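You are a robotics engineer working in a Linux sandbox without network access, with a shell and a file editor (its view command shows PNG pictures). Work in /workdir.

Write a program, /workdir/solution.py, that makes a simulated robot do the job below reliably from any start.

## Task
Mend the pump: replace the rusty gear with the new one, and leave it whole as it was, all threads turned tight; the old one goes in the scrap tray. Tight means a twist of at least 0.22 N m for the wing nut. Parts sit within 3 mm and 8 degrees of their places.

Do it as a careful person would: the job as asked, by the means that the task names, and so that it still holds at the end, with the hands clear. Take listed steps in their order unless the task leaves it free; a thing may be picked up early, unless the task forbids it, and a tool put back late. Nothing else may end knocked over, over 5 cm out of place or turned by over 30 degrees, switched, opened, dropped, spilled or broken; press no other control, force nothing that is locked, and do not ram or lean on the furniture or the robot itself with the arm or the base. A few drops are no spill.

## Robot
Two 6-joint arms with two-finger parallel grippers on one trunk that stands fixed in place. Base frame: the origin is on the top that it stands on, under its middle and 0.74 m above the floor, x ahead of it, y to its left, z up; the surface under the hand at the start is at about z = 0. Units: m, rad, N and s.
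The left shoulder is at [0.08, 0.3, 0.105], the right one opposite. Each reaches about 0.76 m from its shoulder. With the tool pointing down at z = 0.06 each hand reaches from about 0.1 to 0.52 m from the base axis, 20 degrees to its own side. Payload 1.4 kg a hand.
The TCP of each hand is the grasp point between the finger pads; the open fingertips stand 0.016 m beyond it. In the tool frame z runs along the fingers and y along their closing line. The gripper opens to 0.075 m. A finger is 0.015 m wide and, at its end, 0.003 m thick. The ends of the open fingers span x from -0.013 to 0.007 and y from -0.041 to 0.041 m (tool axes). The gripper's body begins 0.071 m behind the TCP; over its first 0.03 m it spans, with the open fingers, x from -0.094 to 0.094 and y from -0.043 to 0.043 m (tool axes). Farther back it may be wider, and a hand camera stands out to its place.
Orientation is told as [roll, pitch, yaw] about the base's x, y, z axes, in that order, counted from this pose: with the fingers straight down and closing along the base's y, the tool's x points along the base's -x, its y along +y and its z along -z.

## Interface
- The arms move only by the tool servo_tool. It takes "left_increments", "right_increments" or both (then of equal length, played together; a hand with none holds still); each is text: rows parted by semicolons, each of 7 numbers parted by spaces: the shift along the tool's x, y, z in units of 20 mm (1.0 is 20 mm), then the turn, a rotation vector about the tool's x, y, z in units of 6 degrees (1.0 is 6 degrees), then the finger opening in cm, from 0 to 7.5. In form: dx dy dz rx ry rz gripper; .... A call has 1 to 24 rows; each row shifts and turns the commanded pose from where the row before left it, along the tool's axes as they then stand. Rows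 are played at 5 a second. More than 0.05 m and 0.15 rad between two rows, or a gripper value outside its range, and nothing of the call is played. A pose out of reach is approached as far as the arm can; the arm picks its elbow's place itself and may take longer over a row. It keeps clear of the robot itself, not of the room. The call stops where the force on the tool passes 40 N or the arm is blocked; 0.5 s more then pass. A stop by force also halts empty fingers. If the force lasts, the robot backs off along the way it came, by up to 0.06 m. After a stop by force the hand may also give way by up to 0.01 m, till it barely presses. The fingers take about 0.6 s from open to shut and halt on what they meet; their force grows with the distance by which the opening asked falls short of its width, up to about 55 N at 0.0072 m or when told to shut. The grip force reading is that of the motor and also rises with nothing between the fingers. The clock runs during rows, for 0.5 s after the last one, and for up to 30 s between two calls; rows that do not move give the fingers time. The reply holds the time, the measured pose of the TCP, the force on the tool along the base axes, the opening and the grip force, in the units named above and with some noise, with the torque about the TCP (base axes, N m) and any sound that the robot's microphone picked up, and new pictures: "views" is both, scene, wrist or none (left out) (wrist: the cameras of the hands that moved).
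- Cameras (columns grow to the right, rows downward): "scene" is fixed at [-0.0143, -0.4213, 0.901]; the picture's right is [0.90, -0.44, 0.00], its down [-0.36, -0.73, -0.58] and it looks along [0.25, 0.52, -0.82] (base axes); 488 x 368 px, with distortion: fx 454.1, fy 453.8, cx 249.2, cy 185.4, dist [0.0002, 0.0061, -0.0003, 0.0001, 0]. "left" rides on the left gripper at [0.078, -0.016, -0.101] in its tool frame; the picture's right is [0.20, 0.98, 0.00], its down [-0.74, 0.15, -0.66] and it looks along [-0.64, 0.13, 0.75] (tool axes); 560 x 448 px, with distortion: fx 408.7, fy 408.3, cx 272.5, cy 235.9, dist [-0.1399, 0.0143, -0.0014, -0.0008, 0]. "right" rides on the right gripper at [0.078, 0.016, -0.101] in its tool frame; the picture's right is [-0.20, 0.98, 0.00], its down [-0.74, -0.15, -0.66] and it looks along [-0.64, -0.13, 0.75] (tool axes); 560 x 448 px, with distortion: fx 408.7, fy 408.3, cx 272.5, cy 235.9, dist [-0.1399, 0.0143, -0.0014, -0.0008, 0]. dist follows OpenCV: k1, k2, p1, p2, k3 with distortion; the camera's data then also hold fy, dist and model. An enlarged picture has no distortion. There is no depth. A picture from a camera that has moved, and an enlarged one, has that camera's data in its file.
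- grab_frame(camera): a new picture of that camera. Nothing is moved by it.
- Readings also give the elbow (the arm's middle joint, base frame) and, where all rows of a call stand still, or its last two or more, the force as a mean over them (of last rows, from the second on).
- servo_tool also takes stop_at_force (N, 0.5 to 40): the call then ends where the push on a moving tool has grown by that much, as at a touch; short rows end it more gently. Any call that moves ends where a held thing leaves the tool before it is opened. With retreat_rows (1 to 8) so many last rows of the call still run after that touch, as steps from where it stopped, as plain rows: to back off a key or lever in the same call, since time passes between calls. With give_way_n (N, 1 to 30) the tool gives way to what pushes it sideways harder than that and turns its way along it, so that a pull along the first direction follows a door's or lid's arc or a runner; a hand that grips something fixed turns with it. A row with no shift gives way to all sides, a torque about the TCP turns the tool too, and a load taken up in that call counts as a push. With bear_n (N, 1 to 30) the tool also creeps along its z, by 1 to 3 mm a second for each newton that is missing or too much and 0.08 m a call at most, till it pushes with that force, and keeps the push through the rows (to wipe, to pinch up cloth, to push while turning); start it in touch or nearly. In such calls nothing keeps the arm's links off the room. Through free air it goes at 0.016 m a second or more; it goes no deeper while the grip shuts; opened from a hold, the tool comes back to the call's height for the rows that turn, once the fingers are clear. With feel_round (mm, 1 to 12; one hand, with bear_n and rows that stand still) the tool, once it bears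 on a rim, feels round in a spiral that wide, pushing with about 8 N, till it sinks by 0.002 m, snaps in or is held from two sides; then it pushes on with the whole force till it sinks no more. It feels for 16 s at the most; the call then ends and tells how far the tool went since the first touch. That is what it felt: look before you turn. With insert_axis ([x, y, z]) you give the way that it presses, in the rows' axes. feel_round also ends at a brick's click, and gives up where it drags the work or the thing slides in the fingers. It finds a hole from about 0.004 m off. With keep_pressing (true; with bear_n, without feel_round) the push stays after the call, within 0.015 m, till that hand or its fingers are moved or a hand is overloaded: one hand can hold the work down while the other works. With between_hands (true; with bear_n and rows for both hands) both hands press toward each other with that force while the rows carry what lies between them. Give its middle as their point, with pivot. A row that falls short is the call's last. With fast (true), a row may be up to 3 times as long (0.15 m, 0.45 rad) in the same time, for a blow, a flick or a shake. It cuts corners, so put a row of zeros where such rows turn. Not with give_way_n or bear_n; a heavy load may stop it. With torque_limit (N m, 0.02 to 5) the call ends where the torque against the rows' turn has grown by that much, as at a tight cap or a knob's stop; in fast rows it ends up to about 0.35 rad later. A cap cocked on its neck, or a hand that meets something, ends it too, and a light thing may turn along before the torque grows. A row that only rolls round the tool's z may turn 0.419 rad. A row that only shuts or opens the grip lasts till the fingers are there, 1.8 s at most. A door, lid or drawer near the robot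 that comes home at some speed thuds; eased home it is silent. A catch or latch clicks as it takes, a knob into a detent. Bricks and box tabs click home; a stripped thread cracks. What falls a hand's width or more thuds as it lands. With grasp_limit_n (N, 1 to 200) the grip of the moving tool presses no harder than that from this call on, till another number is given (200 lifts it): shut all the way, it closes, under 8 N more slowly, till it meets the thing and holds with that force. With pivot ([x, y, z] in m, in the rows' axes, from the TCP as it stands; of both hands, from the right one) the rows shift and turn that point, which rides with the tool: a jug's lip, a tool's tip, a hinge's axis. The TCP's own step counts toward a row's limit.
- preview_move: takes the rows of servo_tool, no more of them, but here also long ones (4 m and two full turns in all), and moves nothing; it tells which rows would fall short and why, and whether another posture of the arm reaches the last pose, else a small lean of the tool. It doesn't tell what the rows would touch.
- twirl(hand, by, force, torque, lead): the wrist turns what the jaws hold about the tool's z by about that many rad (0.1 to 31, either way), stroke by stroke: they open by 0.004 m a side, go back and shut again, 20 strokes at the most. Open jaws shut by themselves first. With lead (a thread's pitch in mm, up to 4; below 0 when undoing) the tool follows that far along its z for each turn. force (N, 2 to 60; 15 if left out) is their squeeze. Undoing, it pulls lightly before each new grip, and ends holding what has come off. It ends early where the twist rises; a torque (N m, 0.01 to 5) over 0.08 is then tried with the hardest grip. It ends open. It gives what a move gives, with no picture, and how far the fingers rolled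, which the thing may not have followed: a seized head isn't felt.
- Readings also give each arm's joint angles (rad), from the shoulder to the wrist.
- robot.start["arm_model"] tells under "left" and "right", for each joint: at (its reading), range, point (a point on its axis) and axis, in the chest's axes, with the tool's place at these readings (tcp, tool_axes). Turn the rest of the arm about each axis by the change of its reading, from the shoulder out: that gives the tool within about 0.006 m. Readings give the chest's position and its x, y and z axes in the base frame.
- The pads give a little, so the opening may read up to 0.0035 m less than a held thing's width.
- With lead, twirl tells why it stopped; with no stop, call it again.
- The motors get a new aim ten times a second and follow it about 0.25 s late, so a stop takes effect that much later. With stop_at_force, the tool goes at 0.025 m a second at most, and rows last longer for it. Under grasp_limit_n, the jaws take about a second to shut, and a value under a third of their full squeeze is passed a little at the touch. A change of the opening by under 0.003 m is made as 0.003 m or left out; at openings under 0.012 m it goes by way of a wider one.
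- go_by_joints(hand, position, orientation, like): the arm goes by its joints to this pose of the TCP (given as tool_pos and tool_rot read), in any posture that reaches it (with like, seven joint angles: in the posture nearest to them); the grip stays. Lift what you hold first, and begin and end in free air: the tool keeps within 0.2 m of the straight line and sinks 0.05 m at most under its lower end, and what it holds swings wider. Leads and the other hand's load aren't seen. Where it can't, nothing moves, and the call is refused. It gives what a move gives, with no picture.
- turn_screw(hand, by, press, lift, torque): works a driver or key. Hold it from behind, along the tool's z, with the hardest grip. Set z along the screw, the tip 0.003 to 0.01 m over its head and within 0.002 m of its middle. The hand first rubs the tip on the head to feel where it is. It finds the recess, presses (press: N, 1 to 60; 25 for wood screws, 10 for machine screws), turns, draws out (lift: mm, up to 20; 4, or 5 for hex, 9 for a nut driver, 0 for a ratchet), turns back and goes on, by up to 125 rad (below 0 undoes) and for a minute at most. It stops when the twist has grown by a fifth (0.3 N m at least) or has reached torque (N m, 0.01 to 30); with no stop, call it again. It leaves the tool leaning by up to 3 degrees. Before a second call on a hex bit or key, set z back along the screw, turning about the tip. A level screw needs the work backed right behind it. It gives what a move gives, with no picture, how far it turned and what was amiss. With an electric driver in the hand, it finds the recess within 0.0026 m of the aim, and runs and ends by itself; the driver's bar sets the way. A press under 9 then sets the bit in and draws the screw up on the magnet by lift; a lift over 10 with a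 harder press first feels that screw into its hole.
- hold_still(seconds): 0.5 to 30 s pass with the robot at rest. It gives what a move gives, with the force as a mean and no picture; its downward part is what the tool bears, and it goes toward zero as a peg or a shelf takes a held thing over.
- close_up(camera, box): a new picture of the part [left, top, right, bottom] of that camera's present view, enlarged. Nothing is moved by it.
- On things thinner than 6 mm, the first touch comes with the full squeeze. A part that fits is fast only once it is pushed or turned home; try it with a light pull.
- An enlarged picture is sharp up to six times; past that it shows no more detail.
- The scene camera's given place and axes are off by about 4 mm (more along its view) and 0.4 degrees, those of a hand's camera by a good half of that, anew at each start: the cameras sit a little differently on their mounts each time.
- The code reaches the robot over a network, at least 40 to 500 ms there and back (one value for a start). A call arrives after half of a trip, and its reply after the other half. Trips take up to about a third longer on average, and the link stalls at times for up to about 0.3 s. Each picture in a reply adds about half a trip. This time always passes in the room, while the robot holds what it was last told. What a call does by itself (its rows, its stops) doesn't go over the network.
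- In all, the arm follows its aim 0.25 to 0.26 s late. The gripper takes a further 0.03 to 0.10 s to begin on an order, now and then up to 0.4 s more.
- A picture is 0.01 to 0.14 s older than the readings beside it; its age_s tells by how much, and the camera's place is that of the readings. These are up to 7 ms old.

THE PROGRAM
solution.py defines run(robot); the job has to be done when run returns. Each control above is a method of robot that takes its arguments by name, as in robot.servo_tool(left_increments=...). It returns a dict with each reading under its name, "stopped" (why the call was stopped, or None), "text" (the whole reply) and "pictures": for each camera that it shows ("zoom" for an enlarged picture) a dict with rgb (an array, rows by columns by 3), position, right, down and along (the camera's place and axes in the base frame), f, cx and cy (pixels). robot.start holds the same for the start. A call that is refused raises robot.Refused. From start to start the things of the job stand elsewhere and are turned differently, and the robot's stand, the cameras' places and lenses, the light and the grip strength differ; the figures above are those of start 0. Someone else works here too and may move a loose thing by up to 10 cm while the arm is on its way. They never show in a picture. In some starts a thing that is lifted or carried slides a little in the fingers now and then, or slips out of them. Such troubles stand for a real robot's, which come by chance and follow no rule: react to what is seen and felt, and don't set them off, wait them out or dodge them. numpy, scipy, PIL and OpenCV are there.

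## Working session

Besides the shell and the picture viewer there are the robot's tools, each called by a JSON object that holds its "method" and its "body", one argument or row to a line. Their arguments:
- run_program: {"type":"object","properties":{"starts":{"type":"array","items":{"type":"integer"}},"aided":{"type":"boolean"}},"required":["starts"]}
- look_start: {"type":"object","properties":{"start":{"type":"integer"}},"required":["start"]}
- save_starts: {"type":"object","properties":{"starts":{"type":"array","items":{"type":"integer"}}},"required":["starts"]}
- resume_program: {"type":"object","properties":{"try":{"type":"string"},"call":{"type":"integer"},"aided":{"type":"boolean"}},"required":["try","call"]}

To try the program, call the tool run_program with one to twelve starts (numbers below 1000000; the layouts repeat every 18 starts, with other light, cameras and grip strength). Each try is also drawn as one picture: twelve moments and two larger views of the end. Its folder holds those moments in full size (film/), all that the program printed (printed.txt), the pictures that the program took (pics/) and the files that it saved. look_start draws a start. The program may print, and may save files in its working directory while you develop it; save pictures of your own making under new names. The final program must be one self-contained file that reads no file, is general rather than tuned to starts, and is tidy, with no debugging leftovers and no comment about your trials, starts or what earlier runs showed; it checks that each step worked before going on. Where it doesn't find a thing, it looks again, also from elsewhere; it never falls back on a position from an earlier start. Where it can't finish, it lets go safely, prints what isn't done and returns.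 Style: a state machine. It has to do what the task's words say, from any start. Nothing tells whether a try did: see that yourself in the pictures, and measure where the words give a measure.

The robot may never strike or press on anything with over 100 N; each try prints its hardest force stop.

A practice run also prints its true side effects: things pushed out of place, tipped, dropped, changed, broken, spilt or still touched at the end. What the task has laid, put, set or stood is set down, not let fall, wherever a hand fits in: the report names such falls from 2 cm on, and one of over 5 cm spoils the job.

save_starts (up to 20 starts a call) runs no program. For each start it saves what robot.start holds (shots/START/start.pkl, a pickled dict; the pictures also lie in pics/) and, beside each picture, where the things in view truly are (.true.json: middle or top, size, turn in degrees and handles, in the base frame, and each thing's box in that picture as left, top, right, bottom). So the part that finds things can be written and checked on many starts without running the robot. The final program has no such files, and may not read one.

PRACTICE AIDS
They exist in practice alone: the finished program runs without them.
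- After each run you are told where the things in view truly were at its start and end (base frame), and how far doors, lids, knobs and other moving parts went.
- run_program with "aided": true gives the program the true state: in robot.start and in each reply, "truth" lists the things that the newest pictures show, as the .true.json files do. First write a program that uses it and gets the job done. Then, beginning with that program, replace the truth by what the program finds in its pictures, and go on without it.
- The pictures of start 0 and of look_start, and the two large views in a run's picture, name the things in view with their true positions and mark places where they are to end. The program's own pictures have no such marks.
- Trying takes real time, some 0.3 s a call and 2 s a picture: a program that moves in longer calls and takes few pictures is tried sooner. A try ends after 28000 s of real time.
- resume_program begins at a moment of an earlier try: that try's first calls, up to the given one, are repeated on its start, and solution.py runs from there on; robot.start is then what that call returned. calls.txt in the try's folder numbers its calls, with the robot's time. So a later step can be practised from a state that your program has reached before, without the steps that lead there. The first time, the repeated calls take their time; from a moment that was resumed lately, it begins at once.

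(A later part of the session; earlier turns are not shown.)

View /workdir/runs/034_start408/film.png

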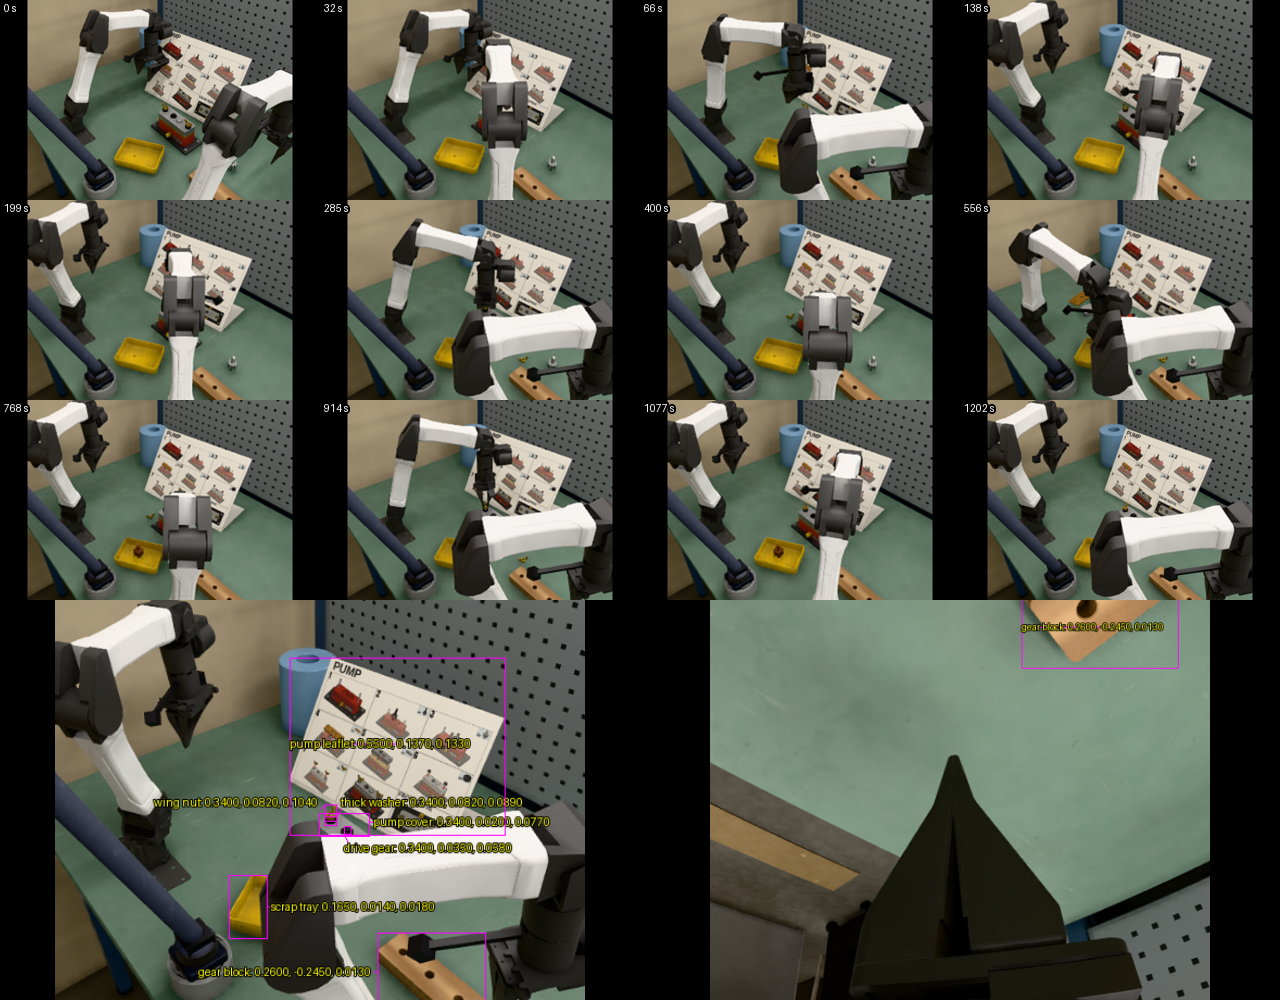

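```bash
cd /workdir; ls runs/034_start408 runs/034_start408/film; ls runs/034_start408/pics | tail -12
```

```text
runs/034_start408:
calls.txt
film
film.png
pics
printed.txt
solution.py

runs/034_start408/film:
00_0s.png
01_32s.png
02_66s.png
03_138s.png
04_199s.png
05_285s.png
06_400s.png
07_556s.png
08_768s.png
09_914s.png
10_1077s.png
11_1202s.png
468_right.json
468_right.png
479_right.json
479_right.png
480_right.json
480_right.png
485_right.json
485_right.png
490_right.json
490_right.png
525_right.json
525_right.png
```

```bash
cd /workdir; python3 - <<'EOF'
import cv2,glob,numpy as np
ims=[]
for s in range(400,412):
    f=sorted(glob.glob('runs/034_start%d/pics/*.png'%s),key=lambda f:int(f.split('/')[-1].split('_')[0]))[-1]
    im=cv2.imread(f); im=cv2.resize(im[40:400,60:500],None,fx=.75,fy=.75,interpolation=cv2.INTER_AREA); cv2.putText(im,str(s),(5,18),0,.6,(0,255,255),2); ims.append(im)
cv2.imwrite('tmp/ends034.png',np.vstack([np.hstack(ims[i:i+4]) for i in (0,4,8)]))
EOF
```

```text
(no output)
```

View /workdir/tmp/ends034.png

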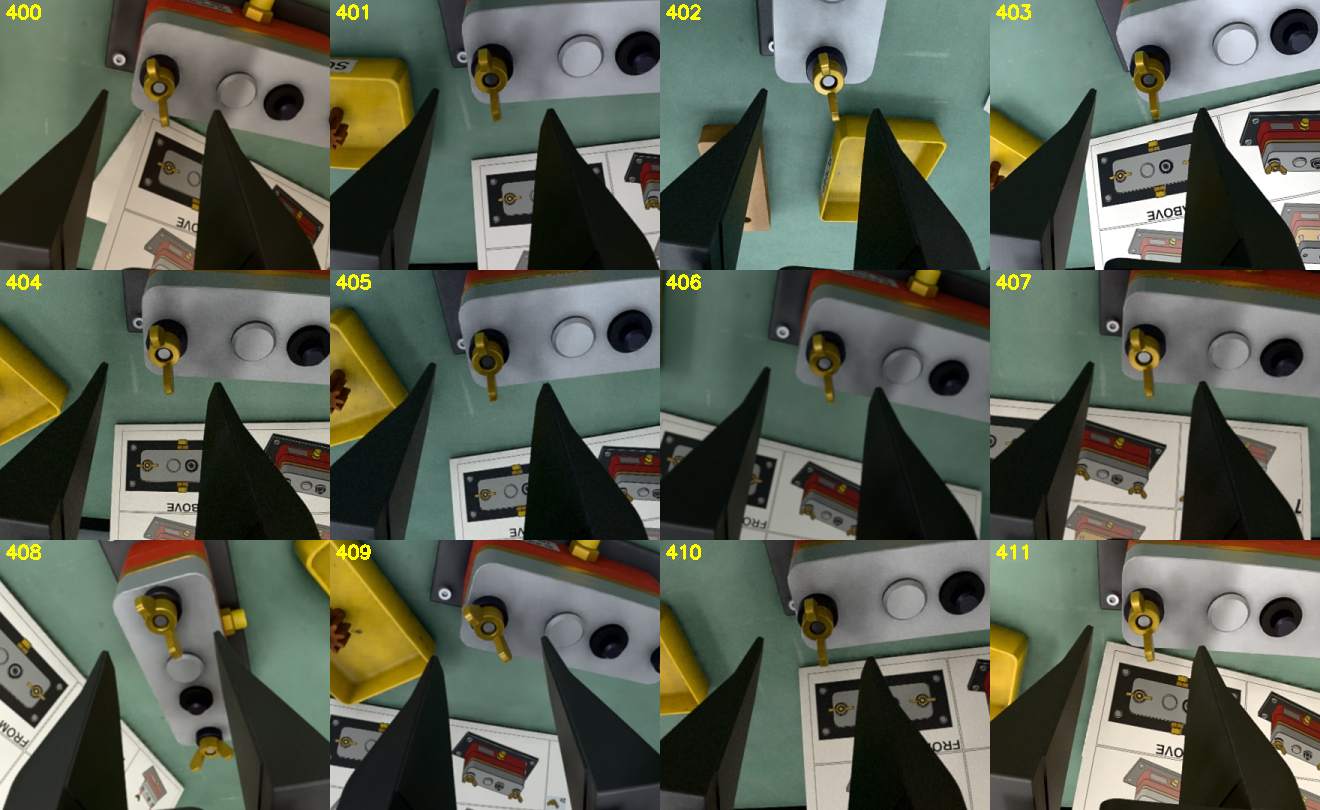

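```bash
cd /workdir; grep -H "slipped" runs/02[0-9]_*/printed.txt runs/03[014]_*/printed.txt | sed 's#runs/##; s#/printed.txt##' | awk -F: '{print $2}' | sort | uniq -c; grep -H "slipped" runs/029_*/printed.txt runs/031_*/printed.txt runs/034_*/printed.txt | sed 's#runs/##; s#/printed.txt##'; for f in $(grep -l "wear plate: it slipped" runs/029_*/printed.txt runs/03[01]_*/printed.txt); do d=$(dirname $f); echo $d; grep -B9 "WEIGH wear plate.*slipped" $d/log.txt | cut -c1-220; done | head -120
```

```text
     19 cover
     24 new gear
      4 rusty gear
     12 washer
     30 wear plate
     47 wing nut
029_start304:cover: it slipped out of the fingers
029_start304:wing nut: it slipped out of the fingers
029_start307:wear plate: it slipped out of the fingers
029_start307:wear plate: it slipped out of the fingers
029_start307:wear plate: it slipped out of the fingers
031_start322:wear plate: it slipped out of the fingers
031_start322:wear plate: it slipped out of the fingers
031_start87:wear plate: it slipped out of the fingers
031_start87:wing nut: it slipped out of the fingers
034_start401:wear plate: it slipped out of the fingers
034_start402:new gear: it slipped out of the fingers
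034_start403:wear plate: it slipped out of the fingers
034_start403:wing nut: it slipped out of the fingers
034_start405:wear plate: it slipped out of the fingers
034_start410:wear plate: it slipped out of the fingers
runs/029_start307
 #173 l t499 n1 [350.3 113.5 72.1] y-90.3 t0.4 lag[0.8 -0.6 -0.7] F[-2.8 3.1 -1.3] Tz-0.02 w75.0/75  
    sight True 0.46/492 [0.3 0.7 0.2 -0.1 -0.1 0.0]
    onpump wear plate 0.48/287 [0.1 0.4 -0.1 -0.3 -0.0 -0.0]
 #175 l t501 n1 [350.3 114.3 72.0] y-90.3 t0.2 lag[0.9 0.2 -0.9] F[2.1 -1.6 1.2] Tz0.01 w75.0/75  
 #176 l t502 n1 [348.6 113.7 72.5] y-90.4 t0.2 lag[-0.8 -0.5 -0.3] F[2.3 -1.9 -0.7] Tz-0.02 w75.0/75  
 #177 l t503 n1 [349.0 113.9 72.6] y-90.1 t0.1 lag[-0.4 -0.2 -0.2] F[2.3 -1.8 -0.4] Tz-0.05 w75.0/75  
 #178 l t505 n2 [348.8 114.4 72.7] y-90.2 t0.2 lag[-0.6 0.3 -0.1] F[-2.4 2.1 -0.2] Tz-0.01 w55.8/49  
LIFT wear plate table 
 #179 l t506 n17 [349.4 113.9 89.0] y-90.1 t0.0 lag[-1.5 4.4 6.0] F[-0.1 -0.1 -1.6] Tz-0.02 w48.9/49  @5 the held thing left the tool
WEIGH wear plate table  it slipped out of the fingers
--
 #187 l t532 n13 [348.7 113.0 73.2] y-90.0 t0.3 lag[-0.7 -1.1 1.0] F[0.8 0.3 1.5] Tz0.00 w74.7/75 {'stop': 8.0} 
 #188 l t533 n1 [348.9 113.1 70.4] y-90.0 t0.1 lag[-0.6 -1.0 -1.7] F[3.0 -1.8 0.4] Tz0.00 w74.7/75  
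 #189 l t534 n1 [349.9 114.3 70.9] y-89.9 t0.2 lag[0.4 0.2 -1.3] F[0.9 -0.5 -0.6] Tz0.02 w74.7/75  
    sight True 0.49/492 [-0.6 -0.5 -0.3 0.0 0.0 -0.1]
    onpump wear plate 0.48/292 [0.0 0.3 0.1 -0.1 0.0 -0.0]
 #191 l t535 n1 [349.4 114.1 72.0] y-90.3 t0.1 lag[-0.1 -0.1 -0.2] F[1.7 -0.5 0.4] Tz0.00 w74.7/75  
 #192 l t537 n2 [349.3 114.2 72.4] y-90.6 t0.1 lag[-0.2 -0.0 0.1] F[-1.6 -0.6 -0.2] Tz-0.02 w55.8/49  
LIFT wear plate table 
 #193 l t542 n17 [349.9 113.4 133.2] y-90.9 t0.7 lag[0.3 0.9 6.0] F[-0.6 0.0 -0.4] Tz-0.02 w48.9/49  @16 the held thing left the tool
WEIGH wear plate table  it slipped out of the fingers
--
 #268 l t728 n28 [272.0 136.0 147.4] y-90.1 t5.2 lag[-2.5 20.8 14.2] F[-2.8 2.3 19.5] Tz-0.01 w55.5/49  
    sight True 0.56/368 [1.4 1.9 0.7 0.3 -0.3 0.2]
 #269 l t731 n6 [309.4 119.7 141.6] y-87.2 t9.5 lag[-39.6 5.5 8.7] F[-5.6 0.2 26.2] Tz-0.01 w55.8/49  
INSERT wear plate pump 
    sight True 0.50/329 [-2.3 -1.0 -0.2 -0.2 0.5 -0.1]
    inhand 0.02/327 0.07/394 [0.0 0.0 0.0 0.0 0.0 0.0] 
 #270 l t734 n1 [388.2 86.4 110.8] y-93.5 t9.7 lag[39.7 -5.7 -4.7] F[-0.8 1.2 -0.2] Tz-0.02 w48.9/49  @2 the held thing left the tool
 #271 l t735 n1 [348.5 114.8 135.4] y-90.8 t0.5 lag[1.5 1.5 2.8] F[0.3 -0.1 -0.7] Tz-0.02 w48.9/49  
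    sight True 0.53/557 [1.1 -0.3 -0.3 -0.0 0.2 -0.0]
WEIGH wear plate pump  it slipped out of the fingers
runs/030_start215
    sight True 0.48/504 [0.3 0.6 0.0 0.1 -0.0 0.1]
    onpump wear plate 0.50/289 [0.0 0.3 -0.0 -0.2 0.0 -0.1]
 #178 l t482 n1 [293.5 67.9 72.5] y-90.1 t0.1 lag[0.5 0.1 -0.4] F[-0.7 2.3 -1.2] Tz-0.04 w74.9/75  
 #179 l t484 n2 [293.3 67.9 72.7] y-90.1 t0.3 lag[0.4 0.1 -0.2] F[-1.1 1.8 0.1] Tz-0.01 w55.8/49  
LIFT wear plate table 
 #180 l t488 n17 [296.0 64.4 133.9] y-90.1 t0.1 lag[3.1 -3.3 0.1] F[-1.1 3.0 -7.5] Tz-0.02 w55.8/49  
    inhand 0.36/323 0.36/322 [-0.1 0.1 -0.3 -0.0 -0.2 0.2] 
CARRY wear plate table 
 #181 l t491 n18 [250.6 65.0 170.2] y-90.6 t2.7 lag[-0.4 -0.9 7.1] F[1.1 -0.1 0.2] Tz-0.04 w48.8/49  @4 the held thing left the tool
WEIGH wear plate table  it slipped out of the fingers
runs/030_start78
 #242 l t651 n12 [289.9 280.4 19.7] y3.2 t3.0 lag[0.2 0.0 0.7] F[0.0 -0.4 1.0] Tz0.00 w75.0/75 {'stop': 8.0} 
    spot wear plate 0.60/366 [0.3 -0.3 0.0 0.0 0.0 0.0]
 #244 l t652 n1 [289.9 280.4 19.6] y3.2 t2.9 lag[-0.2 0.3 0.7] F[-1.2 -1.0 1.5] Tz-0.02 w75.0/75  
 #245 l t654 n2 [289.9 280.2 19.1] y3.2 t3.2 lag[-0.2 0.1 0.2] F[1.8 -0.5 0.2] Tz-0.06 w55.9/49  
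LIFT wear plate pump 
 #246 l t656 n9 [290.3 281.2 49.2] y3.4 t3.4 lag[0.4 1.1 1.1] F[-0.1 0.1 -6.9] Tz0.01 w55.9/49  
    inhand 0.55/329 0.54/330 [-0.2 -0.0 2.0 0.1 0.5 0.0] 
CARRY wear plate pump 
 #247 l t661 n27 [293.2 236.3 139.5] y-22.6 t4.0 lag[-6.2 -8.7 3.3] F[0.3 1.1 -1.7] Tz0.04 w49.0/49  @11 the held thing left the tool
WEIGH wear plate pump  it slipped out of the fingers
runs/030_start79
    onpump wear plate 0.49/288 [0.0 0.4 0.0 -0.3 0.0 -0.1]
 #177 l t466 n1 [344.5 125.5 72.0] y-90.0 t0.1 lag[1.2 -0.2 -0.9] F[1.7 -1.5 -0.4] Tz0.02 w75.0/75  
 #178 l t467 n1 [343.4 126.1 72.7] y-90.0 t0.3 lag[0.2 0.4 -0.2] F[1.2 -2.1 0.4] Tz-0.01 w75.0/75  
 #179 l t469 n2 [342.9 125.7 72.9] y-90.0 t0.2 lag[-0.3 0.0 0.0] F[3.2 -0.9 -0.6] Tz0.03 w55.9/49  
LIFT wear plate table 
 #180 l t473 n17 [344.1 123.1 136.1] y-90.0 t0.6 lag[1.0 -2.5 2.0] F[-1.9 2.4 -5.8] Tz-0.05 w55.9/49  
    inhand 0.41/333 0.41/333 [-0.5 0.0 0.1 0.1 -0.5 0.3] 
CARRY wear plate table 
 #181 l t480 n27 [324.3 350.9 115.3] y7.3 t0.8 lag[-0.4 -1.0 6.6] F[0.5 -0.7 0.3] Tz-0.01 w49.0/49  @21 the held thing left the tool
WEIGH wear plate table  it slipped out of the fingers
--
 #228 l t593 n1 [305.1 324.9 50.3] y-0.5 t9.2 lag[-0.9 -0.3 -0.5] F[1.5 1.1 0.6] Tz-0.01 w67.9/68  
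 #229 l t597 n13 [305.7 325.5 20.5] y-0.4 t9.5 lag[-0.3 0.3 -0.3] F[0.5 -1.0 0.8] Tz-0.04 w67.9/68 {'stop': 8.0} 
    spot wear plate 0.55/487 [0.5 -0.8 0.0 -0.0 0.0 0.0]
 #231 l t598 n1 [306.3 324.7 19.6] y-0.5 t9.1 lag[-0.1 0.3 -1.1] F[-2.5 0.0 -1.2] Tz-0.02 w67.9/68  
 #232 l t599 n1 [307.5 323.7 20.5] y-0.3 t9.2 lag[1.0 -0.7 -0.2] F[-2.0 0.9 0.2] Tz-0.02 w67.9/68  
 #233 l t600 n1 [307.2 324.8 21.8] y-0.2 t9.0 lag[0.7 0.4 1.1] F[-2.5 -0.4 -1.0] Tz0.01 w67.9/68  
 #234 l t601 n2 [307.1 324.5 21.8] y-0.3 t8.9 lag[0.6 0.1 1.1] F[-2.9 0.9 0.8] Tz-0.01 w55.9/49  
LIFT wear plate table 
 #235 l t602 n9 [306.1 325.0 29.8] y-0.4 t8.9 lag[-0.3 -2.2 4.0] F[-0.5 -0.8 -1.7] Tz-0.04 w48.8/49  @3 the held thing left the tool
WEIGH wear plate table  it slipped out of the fingers
runs/030_start80
    onpump wear plate 0.56/275 [0.1 0.2 -0.2 -0.3 0.0 -0.0]
TAKE wear plate table 
 #171 l t471 n1 [340.6 120.1 103.2] y-90.6 t6.3 lag[0.6 -0.9 -0.1] F[-2.4 1.5 -1.2] Tz0.07 w75.0/75  
 #172 l t474 n12 [340.6 120.1 73.9] y-90.6 t6.2 lag[0.6 -1.1 0.7] F[0.6 -0.2 1.1] Tz0.02 w75.0/75 {'stop': 8.0} 
    sight True 0.48/499 [0.1 0.9 -0.7 0.2 0.0 -0.0]
    onpump wear plate 0.50/300 [0.1 -0.1 -0.3 -0.2 -0.1 -0.0]
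 #174 l t477 n2 [340.3 120.6 72.2] y-90.6 t5.8 lag[0.3 -1.5 -0.4] F[-2.6 2.0 1.6] Tz-0.05 w55.9/49  
LIFT wear plate table 
 #175 l t480 n17 [341.1 119.5 115.5] y-90.6 t6.2 lag[1.3 1.4 3.1] F[-1.6 0.9 -1.1] Tz-0.03 w49.0/49  @12 the held thing left the tool
WEIGH wear plate table  it slipped out of the fingers
--
 #244 l t633 n1 [316.5 360.5 48.1] y13.5 t5.9 lag[-0.3 -0.2 -0.3] F[-1.0 -1.2 0.0] Tz0.03 w75.0/75  
 #245 l t636 n13 [317.4 361.1 18.5] y13.3 t5.9 lag[0.6 0.4 0.1] F[-0.2 0.0 0.0] Tz0.04 w75.0/75 {'stop': 8.0} 
    spot wear plate 0.60/381 [0.8 -0.4 0.0 0.0 -0.0 -0.2]
 #247 l t639 n2 [317.3 361.2 18.2] y13.3 t5.9 lag[0.5 0.5 -0.2] F[-3.2 -1.4 0.3] Tz-0.05 w55.9/49  
LIFT wear plate pump 
 #248 l t641 n9 [319.2 360.9 46.8] y13.2 t5.9 lag[1.7 0.6 -0.4] F[0.6 -0.2 -6.5] Tz0.00 w55.9/49  
    inhand 0.55/345 0.54/348 [-0.3 0.1 0.6 -0.1 0.7 -0.1] 
CARRY wear plate pump 
 #249 l t645 n27 [318.2 360.6 83.4] y13.3 t6.3 lag[0.8 -2.4 2.4] F[-0.2 -0.5 -1.7] Tz-0.01 w49.0/49  @3 the held thing left the tool
WEIGH wear plate pump  it slipped out of the fingers
runs/031_start322
 #235 l t593 n1 [158.9 -2.8 48.4] y-106.3 t0.4 lag[0.2 1.1 0.6] F[-0.3 0.2 0.6] Tz-0.03 w74.9/75  
 #236 l t596 n13 [159.3 -3.7 18.8] y-106.2 t0.4 lag[0.7 0.3 0.9] F[-1.5 -1.0 4.7] Tz-0.02 w74.8/75 {'stop': 8.0} 
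    spot wear plate 0.56/368 [0.2 -0.5 0.0 -0.0 -0.0 0.1]
 #238 l t597 n1 [159.4 -3.7 18.6] y-106.1 t0.2 lag[0.5 0.8 0.8] F[0.9 -3.9 7.6] Tz0.06 w74.8/75  
 #239 l t598 n1 [159.1 -3.9 18.4] y-106.4 t0.0 lag[0.2 0.6 0.5] F[0.1 -3.3 10.0] Tz0.04 w74.8/75  
 #240 l t599 n1 [159.6 -3.7 18.3] y-106.3 t0.0 lag[0.7 0.8 0.4] F[-0.5 -0.4 9.5] Tz0.02 w74.8/75  
 #241 l t600 n2 [158.4 -3.9 18.2] y-106.5 t0.1 lag[-0.5 0.6 0.3] F[1.0 -2.1 9.6] Tz0.03 w55.9/49  
LIFT wear plate pump 
 #242 l t603 n9 [158.0 -5.7 43.6] y-106.6 t0.3 lag[-1.3 -1.2 1.2] F[0.6 0.3 -2.3] Tz0.00 w46.9/49  @9 the held thing left the tool
WEIGH wear plate pump  it slipped out of the fingers
--
 #253 l t627 n1 [157.7 -7.9 18.4] y-106.8 t0.1 lag[-1.4 0.6 0.6] F[-3.8 -2.2 10.4] Tz-0.06 w74.8/75  
 #254 l t628 n1 [158.0 -7.9 18.5] y-106.7 t0.3 lag[-1.0 0.6 0.7] F[-4.0 0.8 9.2] Tz-0.09 w74.8/75  
 #255 l t629 n1 [158.2 -8.1 18.4] y-106.7 t0.5 lag[-0.8 0.4 0.6] F[-5.2 0.8 11.0] Tz-0.09 w74.6/75  
 #256 l t630 n2 [161.1 -8.9 18.3] y-106.9 t0.1 lag[2.1 -0.4 0.5] F[-1.3 2.5 12.2] Tz-0.04 w56.0/49  
LIFT wear plate pump 
 #257 l t632 n9 [162.3 -12.0 42.4] y-107.3 t0.3 lag[3.2 -3.7 -4.9] F[0.2 -0.5 -7.8] Tz0.01 w56.0/49  
    inhand 0.56/318 0.57/317 [0.0 -0.0 -2.7 -0.1 -1.0 -0.1] 
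CARRY wear plate pump 
 #258 l t635 n11 [207.3 23.6 72.3] y-101.9 t0.3 lag[3.5 -0.8 0.4] F[0.1 -1.2 -0.8] Tz0.02 w49.3/49  @4 the held thing left the tool
```

```bash
cd /workdir; cmp solution.py tmp/final_a.py && echo same; grep -n "#" solution.py | grep -v -- "-----"; grep -n -i "start [0-9]\|trial\|earlier run\|debug\|TODO\|print(" solution.py
```

```text
same
60:# Directions that are spread evenly over a sphere.
422:# A finger's cross-sections from its tip back (tool z, x from and to, inner and outer face): as much of it as the
423:# hand's camera sees, and all of it.
1419:    # ---- planning
1706:# Postures as Hand.posture takes them, and for each round of a search how far beyond the place and how turned to look.
1745:            except Exception as setback:  # a refused call or a sum that fails is a setback like any other
1760:    # ---- motions and looks
1906:    # ---- turning a nut
1948:    # ---- the states
1750:        print(f'{self.part.name if self.part else "pump"}: {setback}')
2308:        print(f'Not done: {left}.' if left else 'The pump is mended, and the rusty gear is in the scrap tray.')
```

{"method": "run_program", "body": {
  "starts": [412,413,414,415,416,417,418,419,420,421,422,423]
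}}

```text
start 412: the program ran to its end; ended at 1225 s after 458 calls; force stops 0; side effects: none; picture: runs/035_start412/film.png
truly, at the start (base frame, m): drive gear middle [0.34, 0.135, 0.058], turned -90.0 degrees; new gear middle [0.105, 0.079, 0.033], turned 86.0 degrees; wear plate middle [0.34, 0.12, 0.059], turned -90.0 degrees; pump cover middle [0.34, 0.12, 0.077], turned -90.0 degrees; thick washer middle [0.34, 0.182, 0.089], turned -90.0 degrees; thick washer middle [0.34, 0.058, 0.089], turned -90.0 degrees; wing nut middle [0.34, 0.182, 0.104], turned -90.0 degrees; wing nut middle [0.34, 0.058, 0.104], turned -90.0 degrees; scrap top [0.438, -0.13, 0.004], turned -79.0 degrees; pump leaflet middle [0.543, 0.232, 0.133], turned -97.0 degrees; scrap tray middle [0.438, -0.13, 0.018], turned -79.0 degrees; gear block middle [0.26, -0.145, 0.013], turned -90.0 degrees; wiper roll middle [0.64, 0.62, 0.095], turned -90.0 degrees
truly, at the end (base frame, m): drive gear middle [0.34, 0.135, 0.058], turned -90.0 degrees; wear plate middle [0.34, 0.12, 0.059], turned -90.0 degrees; pump cover middle [0.34, 0.12, 0.077], turned -90.0 degrees; thick washer middle [0.34, 0.182, 0.089], turned 168.0 degrees; thick washer middle [0.34, 0.058, 0.089], turned -5.0 degrees; wing nut middle [0.34, 0.182, 0.104], turned 37.0 degrees; wing nut middle [0.34, 0.058, 0.104], turned 14.0 degrees; rusty gear middle [0.435, -0.13, 0.037], turned -138.0 degrees; scrap top [0.44, -0.129, 0.004], turned -79.0 degrees; gear block middle [0.26, -0.145, 0.013], turned -90.0 degrees; pump leaflet middle [0.543, 0.232, 0.133], turned -97.0 degrees; scrap tray middle [0.44, -0.129, 0.018], turned -79.0 degrees
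The pump is mended, and the rusty gear is in the scrap tray.

start 413: the program ran to its end; ended at 1341 s after 531 calls; force stops 0; side effects: none; picture: runs/035_start413/film.png
truly, at the start (base frame, m): drive gear middle [0.29, 0.085, 0.058], turned -90.0 degrees; new gear middle [0.385, -0.01, 0.033], turned 82.0 degrees; wear plate middle [0.29, 0.07, 0.059], turned -90.0 degrees; pump cover middle [0.29, 0.07, 0.077], turned -90.0 degrees; thick washer middle [0.29, 0.132, 0.089], turned -90.0 degrees; thick washer middle [0.29, 0.008, 0.089], turned -90.0 degrees; wing nut middle [0.29, 0.132, 0.104], turned -90.0 degrees; wing nut middle [0.29, 0.008, 0.104], turned -90.0 degrees; scrap top [0.344, -0.18, 0.004], turned -111.0 degrees; scrap tray middle [0.344, -0.18, 0.018], turned -111.0 degrees; gear block middle [0.21, -0.195, 0.013], turned -90.0 degrees; pump leaflet middle [0.586, -0.018, 0.133], turned -92.0 degrees; wiper roll middle [0.59, 0.57, 0.095], turned -90.0 degrees
truly, at the end (base frame, m): drive gear middle [0.29, 0.085, 0.058], turned -90.0 degrees; wear plate middle [0.29, 0.07, 0.059], turned -90.0 degrees; pump cover middle [0.29, 0.07, 0.077], turned -90.0 degrees; thick washer middle [0.29, 0.132, 0.089], turned -49.0 degrees; thick washer middle [0.29, 0.009, 0.089], turned -102.0 degrees; wing nut middle [0.29, 0.132, 0.104], turned 26.0 degrees; wing nut middle [0.29, 0.008, 0.104], turned 105.0 degrees; rusty gear middle [0.348, -0.184, 0.037], turned -6.0 degrees; scrap top [0.344, -0.18, 0.004], turned -111.0 degrees; gear block middle [0.21, -0.195, 0.013], turned -90.0 degrees; scrap tray middle [0.344, -0.18, 0.018], turned -111.0 degrees; wiper roll middle [0.59, 0.57, 0.095], turned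 -90.0 degrees
washer: it slipped out of the fingers
wear plate: it slipped out of the fingers
wear plate: it had to be pushed
wear plate: it slipped out of the fingers
wing nut: the wing nut is not where it was
The pump is mended, and the rusty gear is in the scrap tray.

start 414: the program ran to its end; ended at 2319 s after 1225 calls; force stops 0; side effects: none; picture: runs/035_start414/film.png
truly, at the start (base frame, m): drive gear middle [0.24, 0.135, 0.058], turned -90.0 degrees; new gear middle [0.066, -0.141, 0.033], turned -76.0 degrees; wear plate middle [0.24, 0.12, 0.059], turned -90.0 degrees; pump cover middle [0.24, 0.12, 0.077], turned -90.0 degrees; thick washer middle [0.24, 0.182, 0.089], turned -90.0 degrees; thick washer middle [0.24, 0.058, 0.089], turned -90.0 degrees; wing nut middle [0.24, 0.182, 0.104], turned -90.0 degrees; wing nut middle [0.24, 0.058, 0.104], turned -90.0 degrees; pump leaflet middle [0.447, 0.208, 0.133], turned -81.0 degrees; scrap tray middle [0.377, -0.161, 0.018], turned -117.0 degrees; gear block middle [0.16, -0.145, 0.013], turned -90.0 degrees; wiper roll middle [0.54, 0.62, 0.095], turned -90.0 degrees
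truly, at the end (base frame, m): drive gear middle [0.24, 0.135, 0.058], turned -90.0 degrees; new gear middle [0.24, 0.104, 0.05], turned -107.0 degrees; wear plate middle [0.116, 0.519, 0.004], turned -106.0 degrees; pump cover middle [0.216, 0.458, 0.014], turned 45.0 degrees; thick washer middle [0.248, 0.419, 0.004], turned 7.0 degrees; thick washer middle [0.149, 0.078, 0.004], turned -102.0 degrees; wing nut middle [0.232, 0.326, 0.01], turned 152.0 degrees; wing nut middle [0.155, 0.018, 0.01], turned -89.0 degrees; rusty gear middle [0.374, -0.165, 0.037], turned -139.0 degrees; scrap top [0.377, -0.16, 0.004], turned -117.0 degrees; gear block middle [0.16, -0.145, 0.013], turned -90.0 degrees; pump leaflet middle [0.458, 0.209, 0.133], turned -81.0 degrees; scrap tray middle [0.377, -0.16, 0.018], turned -117.0 degrees; wiper roll middle [0.54, 0.62, 0.095], turned -90.0 degrees
washer: it slipped out of the fingers
wear plate: it slipped out of the fingers
wear plate: it had to be pushed
wear plate: it had to be pushed
wear plate: it had to be pushed
wear plate: it slipped out of the fingers
wear plate: it slipped out of the fingers
Not done: bring the wear plate to the pump, bring the cover to the pump, bring the washer to the pump, bring the washer to the pump, bring the wing nut to the pump, bring the wing nut to the pump.

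start 415: the program ran to its end; ended at 1081 s after 457 calls; force stops 0; side effects: none; picture: runs/035_start415/film.png
truly, at the start (base frame, m): drive gear middle [0.34, 0.135, 0.058], turned -90.0 degrees; new gear middle [0.252, 0.019, 0.033], turned 174.0 degrees; wear plate middle [0.34, 0.12, 0.059], turned -90.0 degrees; pump cover middle [0.34, 0.12, 0.077], turned -90.0 degrees; thick washer middle [0.34, 0.182, 0.089], turned -90.0 degrees; thick washer middle [0.34, 0.058, 0.089], turned -90.0 degrees; wing nut middle [0.34, 0.182, 0.104], turned -90.0 degrees; wing nut middle [0.34, 0.058, 0.104], turned -90.0 degrees; scrap top [0.41, -0.156, 0.004], turned -93.0 degrees; scrap tray middle [0.41, -0.156, 0.018], turned -93.0 degrees; gear block middle [0.26, -0.145, 0.013], turned -90.0 degrees; pump leaflet middle [0.64, 0.008, 0.133], turned -88.0 degrees; wiper roll middle [0.64, 0.62, 0.095], turned -90.0 degrees
truly, at the end (base frame, m): drive gear middle [0.34, 0.135, 0.058], turned -90.0 degrees; wear plate middle [0.34, 0.12, 0.059], turned -90.0 degrees; pump cover middle [0.34, 0.12, 0.077], turned -90.0 degrees; thick washer middle [0.34, 0.182, 0.089], turned -84.0 degrees; thick washer middle [0.34, 0.058, 0.089], turned -24.0 degrees; wing nut middle [0.34, 0.182, 0.104], turned 46.0 degrees; wing nut middle [0.34, 0.058, 0.104], turned 5.0 degrees; rusty gear middle [0.41, -0.156, 0.037], turned -140.0 degrees; scrap top [0.412, -0.155, 0.004], turned -93.0 degrees; gear block middle [0.26, -0.145, 0.013], turned -90.0 degrees; scrap tray middle [0.412, -0.155, 0.018], turned -93.0 degrees
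The pump is mended, and the rusty gear is in the scrap tray.

start 416: the program ran to its end; ended at 1385 s after 547 calls; force stops 0; side effects: none; picture: runs/035_start416/film.png
truly, at the start (base frame, m): wear plate middle [0.34, 0.22, 0.059], turned -90.0 degrees; pump cover middle [0.34, 0.22, 0.077], turned -90.0 degrees; thick washer middle [0.34, 0.282, 0.089], turned -90.0 degrees; wing nut middle [0.34, 0.282, 0.104], turned -90.0 degrees; scrap top [0.393, -0.015, 0.004], turned -77.0 degrees; pump leaflet middle [0.594, 0.219, 0.133], turned -85.0 degrees; scrap tray middle [0.393, -0.015, 0.018], turned -77.0 degrees; gear block middle [0.224, -0.052, 0.013], turned -101.0 degrees
truly, at the end (base frame, m): drive gear middle [0.34, 0.235, 0.058], turned -86.0 degrees; wear plate middle [0.34, 0.22, 0.059], turned -90.0 degrees; pump cover middle [0.34, 0.22, 0.077], turned -90.0 degrees; thick washer middle [0.34, 0.281, 0.089], turned -97.0 degrees; thick washer middle [0.34, 0.159, 0.089], turned -103.0 degrees; wing nut middle [0.34, 0.282, 0.104], turned 55.0 degrees; wing nut middle [0.34, 0.158, 0.104], turned 30.0 degrees; rusty gear middle [0.389, 0.01, 0.037], turned -24.0 degrees; scrap top [0.393, -0.015, 0.004], turned -77.0 degrees; gear block middle [0.224, -0.052, 0.013], turned -101.0 degrees; pump leaflet middle [0.594, 0.219, 0.133], turned -85.0 degrees; scrap tray middle [0.393, -0.015, 0.018], turned -77.0 degrees
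new gear: the new gear is not where it was
new gear: the hand has no clear way
The pump is mended, and the rusty gear is in the scrap tray.

start 417: the program ran to its end; ended at 1195 s after 488 calls; force stops 0; side effects: none; picture: runs/035_start417/film.png
truly, at the start (base frame, m): drive gear middle [0.34, 0.135, 0.058], turned -90.0 degrees; new gear middle [0.186, 0.187, 0.033], turned 130.0 degrees; wear plate middle [0.34, 0.12, 0.059], turned -90.0 degrees; pump cover middle [0.34, 0.12, 0.077], turned -90.0 degrees; thick washer middle [0.34, 0.182, 0.089], turned -90.0 degrees; thick washer middle [0.34, 0.058, 0.089], turned -90.0 degrees; wing nut middle [0.34, 0.182, 0.104], turned -90.0 degrees; wing nut middle [0.34, 0.058, 0.104], turned -90.0 degrees; scrap top [0.421, -0.149, 0.004], turned -63.0 degrees; pump leaflet middle [0.552, 0.201, 0.133], turned -100.0 degrees; scrap tray middle [0.421, -0.149, 0.018], turned -63.0 degrees; gear block middle [0.26, -0.145, 0.013], turned -90.0 degrees; wiper roll middle [0.64, 0.62, 0.095], turned -90.0 degrees
truly, at the end (base frame, m): drive gear middle [0.34, 0.135, 0.058], turned -90.0 degrees; wear plate middle [0.34, 0.12, 0.059], turned -90.0 degrees; pump cover middle [0.34, 0.12, 0.077], turned -90.0 degrees; thick washer middle [0.339, 0.182, 0.089], turned -163.0 degrees; thick washer middle [0.341, 0.058, 0.089], turned -49.0 degrees; wing nut middle [0.34, 0.182, 0.104], turned 33.0 degrees; wing nut middle [0.34, 0.058, 0.104], turned -167.0 degrees; rusty gear middle [0.421, -0.15, 0.037], turned -141.0 degrees; scrap top [0.423, -0.148, 0.004], turned -63.0 degrees; gear block middle [0.26, -0.145, 0.013], turned -90.0 degrees; scrap tray middle [0.423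, -0.148, 0.018], turned -63.0 degrees; pump leaflet middle [0.552, 0.201, 0.133], turned -100.0 degrees
wing nut: it slipped out of the fingers
wing nut: it slipped out of the fingers
The pump is mended, and the rusty gear is in the scrap tray.

start 418: the program ran to its end; ended at 1221 s after 469 calls; force stops 0; side effects: none; picture: runs/035_start418/film.png
truly, at the start (base frame, m): new gear middle [0.161, 0.139, 0.033], turned 154.0 degrees; wear plate middle [0.34, 0.17, 0.059], turned -90.0 degrees; pump cover middle [0.34, 0.17, 0.077], turned -90.0 degrees; thick washer middle [0.34, 0.232, 0.089], turned -90.0 degrees; wing nut middle [0.34, 0.232, 0.104], turned -90.0 degrees; wing nut middle [0.34, 0.108, 0.104], turned -90.0 degrees; scrap top [0.404, -0.135, 0.004], turned -84.0 degrees; pump leaflet middle [0.576, 0.283, 0.133], turned -108.0 degrees; scrap tray middle [0.404, -0.135, 0.018], turned -84.0 degrees; gear block middle [0.26, -0.095, 0.013], turned -90.0 degrees; wiper roll middle [0.64, 0.67, 0.095], turned -90.0 degrees
truly, at the end (base frame, m): drive gear middle [0.34, 0.185, 0.058], turned -90.0 degrees; wear plate middle [0.34, 0.17, 0.059], turned -90.0 degrees; pump cover middle [0.34, 0.17, 0.077], turned -90.0 degrees; thick washer middle [0.341, 0.232, 0.089], turned -91.0 degrees; thick washer middle [0.34, 0.109, 0.089], turned 157.0 degrees; wing nut middle [0.34, 0.232, 0.104], turned 44.0 degrees; wing nut middle [0.34, 0.108, 0.104], turned 23.0 degrees; rusty gear middle [0.404, -0.11, 0.037], turned -35.0 degrees; scrap top [0.405, -0.135, 0.004], turned -84.0 degrees; gear block middle [0.26, -0.095, 0.013], turned -90.0 degrees; scrap tray middle [0.405, -0.135, 0.018], turned -84.0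 degrees; pump leaflet middle [0.576, 0.283, 0.133], turned -108.0 degrees
washer: it does not go down to its seat
The pump is mended, and the rusty gear is in the scrap tray.

start 419: the program ran to its end; ended at 1161 s after 481 calls; force stops 0; side effects: none; picture: runs/035_start419/film.png
truly, at the start (base frame, m): drive gear middle [0.29, 0.085, 0.058], turned -90.0 degrees; new gear middle [0.172, 0.055, 0.033], turned 0.0 degrees; wear plate middle [0.29, 0.07, 0.059], turned -90.0 degrees; pump cover middle [0.29, 0.07, 0.077], turned -90.0 degrees; thick washer middle [0.29, 0.132, 0.089], turned -90.0 degrees; thick washer middle [0.29, 0.008, 0.089], turned -90.0 degrees; wing nut middle [0.29, 0.132, 0.104], turned -90.0 degrees; wing nut middle [0.29, 0.008, 0.104], turned -90.0 degrees; pump leaflet middle [0.509, 0.182, 0.133], turned -86.0 degrees; scrap tray middle [0.364, -0.15, 0.018], turned -100.0 degrees; gear block middle [0.21, -0.195, 0.013], turned -90.0 degrees; wiper roll middle [0.59, 0.57, 0.095], turned -90.0 degrees
truly, at the end (base frame, m): drive gear middle [0.29, 0.085, 0.058], turned -90.0 degrees; wear plate middle [0.29, 0.07, 0.059], turned -90.0 degrees; pump cover middle [0.29, 0.07, 0.077], turned -90.0 degrees; thick washer middle [0.29, 0.132, 0.089], turned -98.0 degrees; thick washer middle [0.29, 0.008, 0.089], turned -21.0 degrees; wing nut middle [0.29, 0.132, 0.104], turned 27.0 degrees; wing nut middle [0.29, 0.008, 0.104], turned 11.0 degrees; rusty gear middle [0.37, -0.15, 0.037], turned -138.0 degrees; scrap top [0.366, -0.149, 0.004], turned -100.0 degrees; gear block middle [0.21, -0.195, 0.013], turned -90.0 degrees; scrap tray middle [0.366, -0.149, 0.018], turned -100.0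 degrees; pump leaflet middle [0.509, 0.182, 0.133], turned -86.0 degrees; wiper roll middle [0.59, 0.57, 0.095], turned -90.0 degrees
The pump is mended, and the rusty gear is in the scrap tray.

start 420: the program ran to its end; ended at 1148 s after 470 calls; force stops 0; side effects: none; picture: runs/035_start420/film.png
truly, at the start (base frame, m): new gear middle [0.435, 0.035, 0.033], turned -17.0 degrees; wear plate middle [0.34, 0.07, 0.059], turned -90.0 degrees; pump cover middle [0.34, 0.07, 0.077], turned -90.0 degrees; thick washer middle [0.34, 0.008, 0.089], turned -90.0 degrees; wing nut middle [0.34, 0.132, 0.104], turned -90.0 degrees; wing nut middle [0.34, 0.008, 0.104], turned -90.0 degrees; scrap top [0.414, -0.174, 0.004], turned -95.0 degrees; scrap tray middle [0.414, -0.174, 0.018], turned -95.0 degrees; gear block middle [0.26, -0.195, 0.013], turned -90.0 degrees; pump leaflet middle [0.601, 0.131, 0.133], turned -86.0 degrees; wiper roll middle [0.64, 0.57, 0.095], turned -90.0 degrees
truly, at the end (base frame, m): drive gear middle [0.34, 0.085, 0.058], turned -90.0 degrees; wear plate middle [0.34, 0.07, 0.059], turned -90.0 degrees; pump cover middle [0.34, 0.07, 0.077], turned -90.0 degrees; thick washer middle [0.34, 0.009, 0.089], turned -21.0 degrees; wing nut middle [0.34, 0.008, 0.104], turned 2.0 degrees; rusty gear middle [0.413, -0.174, 0.037], turned -144.0 degrees; scrap top [0.415, -0.173, 0.004], turned -95.0 degrees; gear block middle [0.26, -0.195, 0.013], turned -90.0 degrees; scrap tray middle [0.415, -0.173, 0.018], turned -95.0 degrees
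The pump is mended, and the rusty gear is in the scrap tray.

start 421: the program ran to its end; ended at 1301 s after 486 calls; force stops 0; side effects: none; picture: runs/035_start421/film.png
truly, at the start (base frame, m): drive gear middle [0.34, 0.135, 0.058], turned -90.0 degrees; new gear middle [0.163, 0.101, 0.033], turned -170.0 degrees; wear plate middle [0.34, 0.12, 0.059], turned -90.0 degrees; pump cover middle [0.34, 0.12, 0.077], turned -90.0 degrees; thick washer middle [0.34, 0.182, 0.089], turned -90.0 degrees; thick washer middle [0.34, 0.058, 0.089], turned -90.0 degrees; wing nut middle [0.34, 0.182, 0.104], turned -90.0 degrees; wing nut middle [0.34, 0.058, 0.104], turned -90.0 degrees; scrap top [0.458, -0.167, 0.004], turned -67.0 degrees; scrap tray middle [0.458, -0.167, 0.018], turned -67.0 degrees; pump leaflet middle [0.54, 0.162, 0.133], turned -87.0 degrees; gear block middle [0.26, -0.145, 0.013], turned -90.0 degrees; wiper roll middle [0.64, 0.62, 0.095], turned -90.0 degrees
truly, at the end (base frame, m): drive gear middle [0.34, 0.135, 0.058], turned -90.0 degrees; wear plate middle [0.34, 0.12, 0.059], turned -90.0 degrees; pump cover middle [0.34, 0.12, 0.077], turned -90.0 degrees; thick washer middle [0.341, 0.182, 0.089], turned -99.0 degrees; thick washer middle [0.339, 0.058, 0.089], turned -98.0 degrees; wing nut middle [0.34, 0.182, 0.104], turned 39.0 degrees; wing nut middle [0.34, 0.058, 0.104], turned 15.0 degrees; rusty gear middle [0.459, -0.169, 0.037], turned -144.0 degrees; scrap top [0.459, -0.166, 0.004], turned -67.0 degrees; gear block middle [0.26, -0.145, 0.013], turned -90.0 degrees; scrap tray middle [0.459, -0.166, 0.018], turned -67.0 degrees; pump leaflet middle [0.54, 0.162, 0.133], turned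 -87.0 degrees
The pump is mended, and the rusty gear is in the scrap tray.

start 422: the program ran to its end; ended at 1313 s after 522 calls; force stops 0; side effects: none; picture: runs/035_start422/film.png
truly, at the start (base frame, m): drive gear middle [0.34, 0.135, 0.058], turned -90.0 degrees; new gear middle [0.22, 0.186, 0.033], turned -95.0 degrees; wear plate middle [0.34, 0.12, 0.059], turned -90.0 degrees; pump cover middle [0.34, 0.12, 0.077], turned -90.0 degrees; thick washer middle [0.34, 0.182, 0.089], turned -90.0 degrees; thick washer middle [0.34, 0.058, 0.089], turned -90.0 degrees; wing nut middle [0.34, 0.182, 0.104], turned -90.0 degrees; wing nut middle [0.34, 0.058, 0.104], turned -90.0 degrees; scrap top [0.453, -0.137, 0.004], turned -56.0 degrees; pump leaflet middle [0.58, 0.214, 0.133], turned -84.0 degrees; scrap tray middle [0.453, -0.137, 0.018], turned -56.0 degrees; gear block middle [0.26, -0.145, 0.013], turned -90.0 degrees; wiper roll middle [0.64, 0.62, 0.095], turned -90.0 degrees
truly, at the end (base frame, m): drive gear middle [0.34, 0.135, 0.058], turned -90.0 degrees; wear plate middle [0.34, 0.12, 0.059], turned -90.0 degrees; pump cover middle [0.34, 0.12, 0.077], turned -90.0 degrees; thick washer middle [0.34, 0.182, 0.089], turned -98.0 degrees; thick washer middle [0.34, 0.059, 0.089], turned -84.0 degrees; wing nut middle [0.34, 0.182, 0.104], turned 27.0 degrees; wing nut middle [0.34, 0.058, 0.104], turned -161.0 degrees; rusty gear middle [0.454, -0.136, 0.037], turned -139.0 degrees; scrap top [0.453, -0.137, 0.004], turned -56.0 degrees; gear block middle [0.26, -0.145, 0.013], turned -90.0 degrees; scrap tray middle [0.453, -0.137, 0.018], turned -56.0 degrees; pump leaflet middle [0.58, 0.214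, 0.133], turned -84.0 degrees
wing nut: the fingers missed it
wing nut: the wing nut is not where it was
The pump is mended, and the rusty gear is in the scrap tray.

start 423: the program ran to its end; ended at 1187 s after 458 calls; force stops 0; side effects: none; picture: runs/035_start423/film.png
truly, at the start (base frame, m): drive gear middle [0.24, 0.135, 0.058], turned -90.0 degrees; new gear middle [0.348, 0.054, 0.033], turned 14.0 degrees; wear plate middle [0.24, 0.12, 0.059], turned -90.0 degrees; pump cover middle [0.24, 0.12, 0.077], turned -90.0 degrees; thick washer middle [0.24, 0.182, 0.089], turned -90.0 degrees; thick washer middle [0.24, 0.058, 0.089], turned -90.0 degrees; wing nut middle [0.24, 0.182, 0.104], turned -90.0 degrees; wing nut middle [0.24, 0.058, 0.104], turned -90.0 degrees; scrap top [0.295, -0.116, 0.004], turned -78.0 degrees; pump leaflet middle [0.499, 0.2, 0.133], turned -86.0 degrees; scrap tray middle [0.295, -0.116, 0.018], turned -78.0 degrees; gear block middle [0.16, -0.145, 0.013], turned -90.0 degrees; wiper roll middle [0.54, 0.62, 0.095], turned -90.0 degrees
truly, at the end (base frame, m): drive gear middle [0.24, 0.135, 0.058], turned -90.0 degrees; wear plate middle [0.24, 0.12, 0.059], turned -90.0 degrees; pump cover middle [0.24, 0.12, 0.077], turned -90.0 degrees; thick washer middle [0.24, 0.183, 0.089], turned 172.0 degrees; thick washer middle [0.24, 0.058, 0.089], turned 151.0 degrees; wing nut middle [0.24, 0.182, 0.104], turned 23.0 degrees; wing nut middle [0.24, 0.058, 0.104], turned 4.0 degrees; rusty gear middle [0.289, -0.095, 0.037], turned -43.0 degrees; scrap top [0.295, -0.116, 0.004], turned -78.0 degrees; gear block middle [0.16, -0.145, 0.013], turned -90.0 degrees; scrap tray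 middle [0.295, -0.116, 0.018], turned -78.0 degrees; pump leaflet middle [0.499, 0.2, 0.133], turned -86.0 degrees; wiper roll middle [0.54, 0.62, 0.095], turned -90.0 degrees
The pump is mended, and the rusty gear is in the scrap tray.
```

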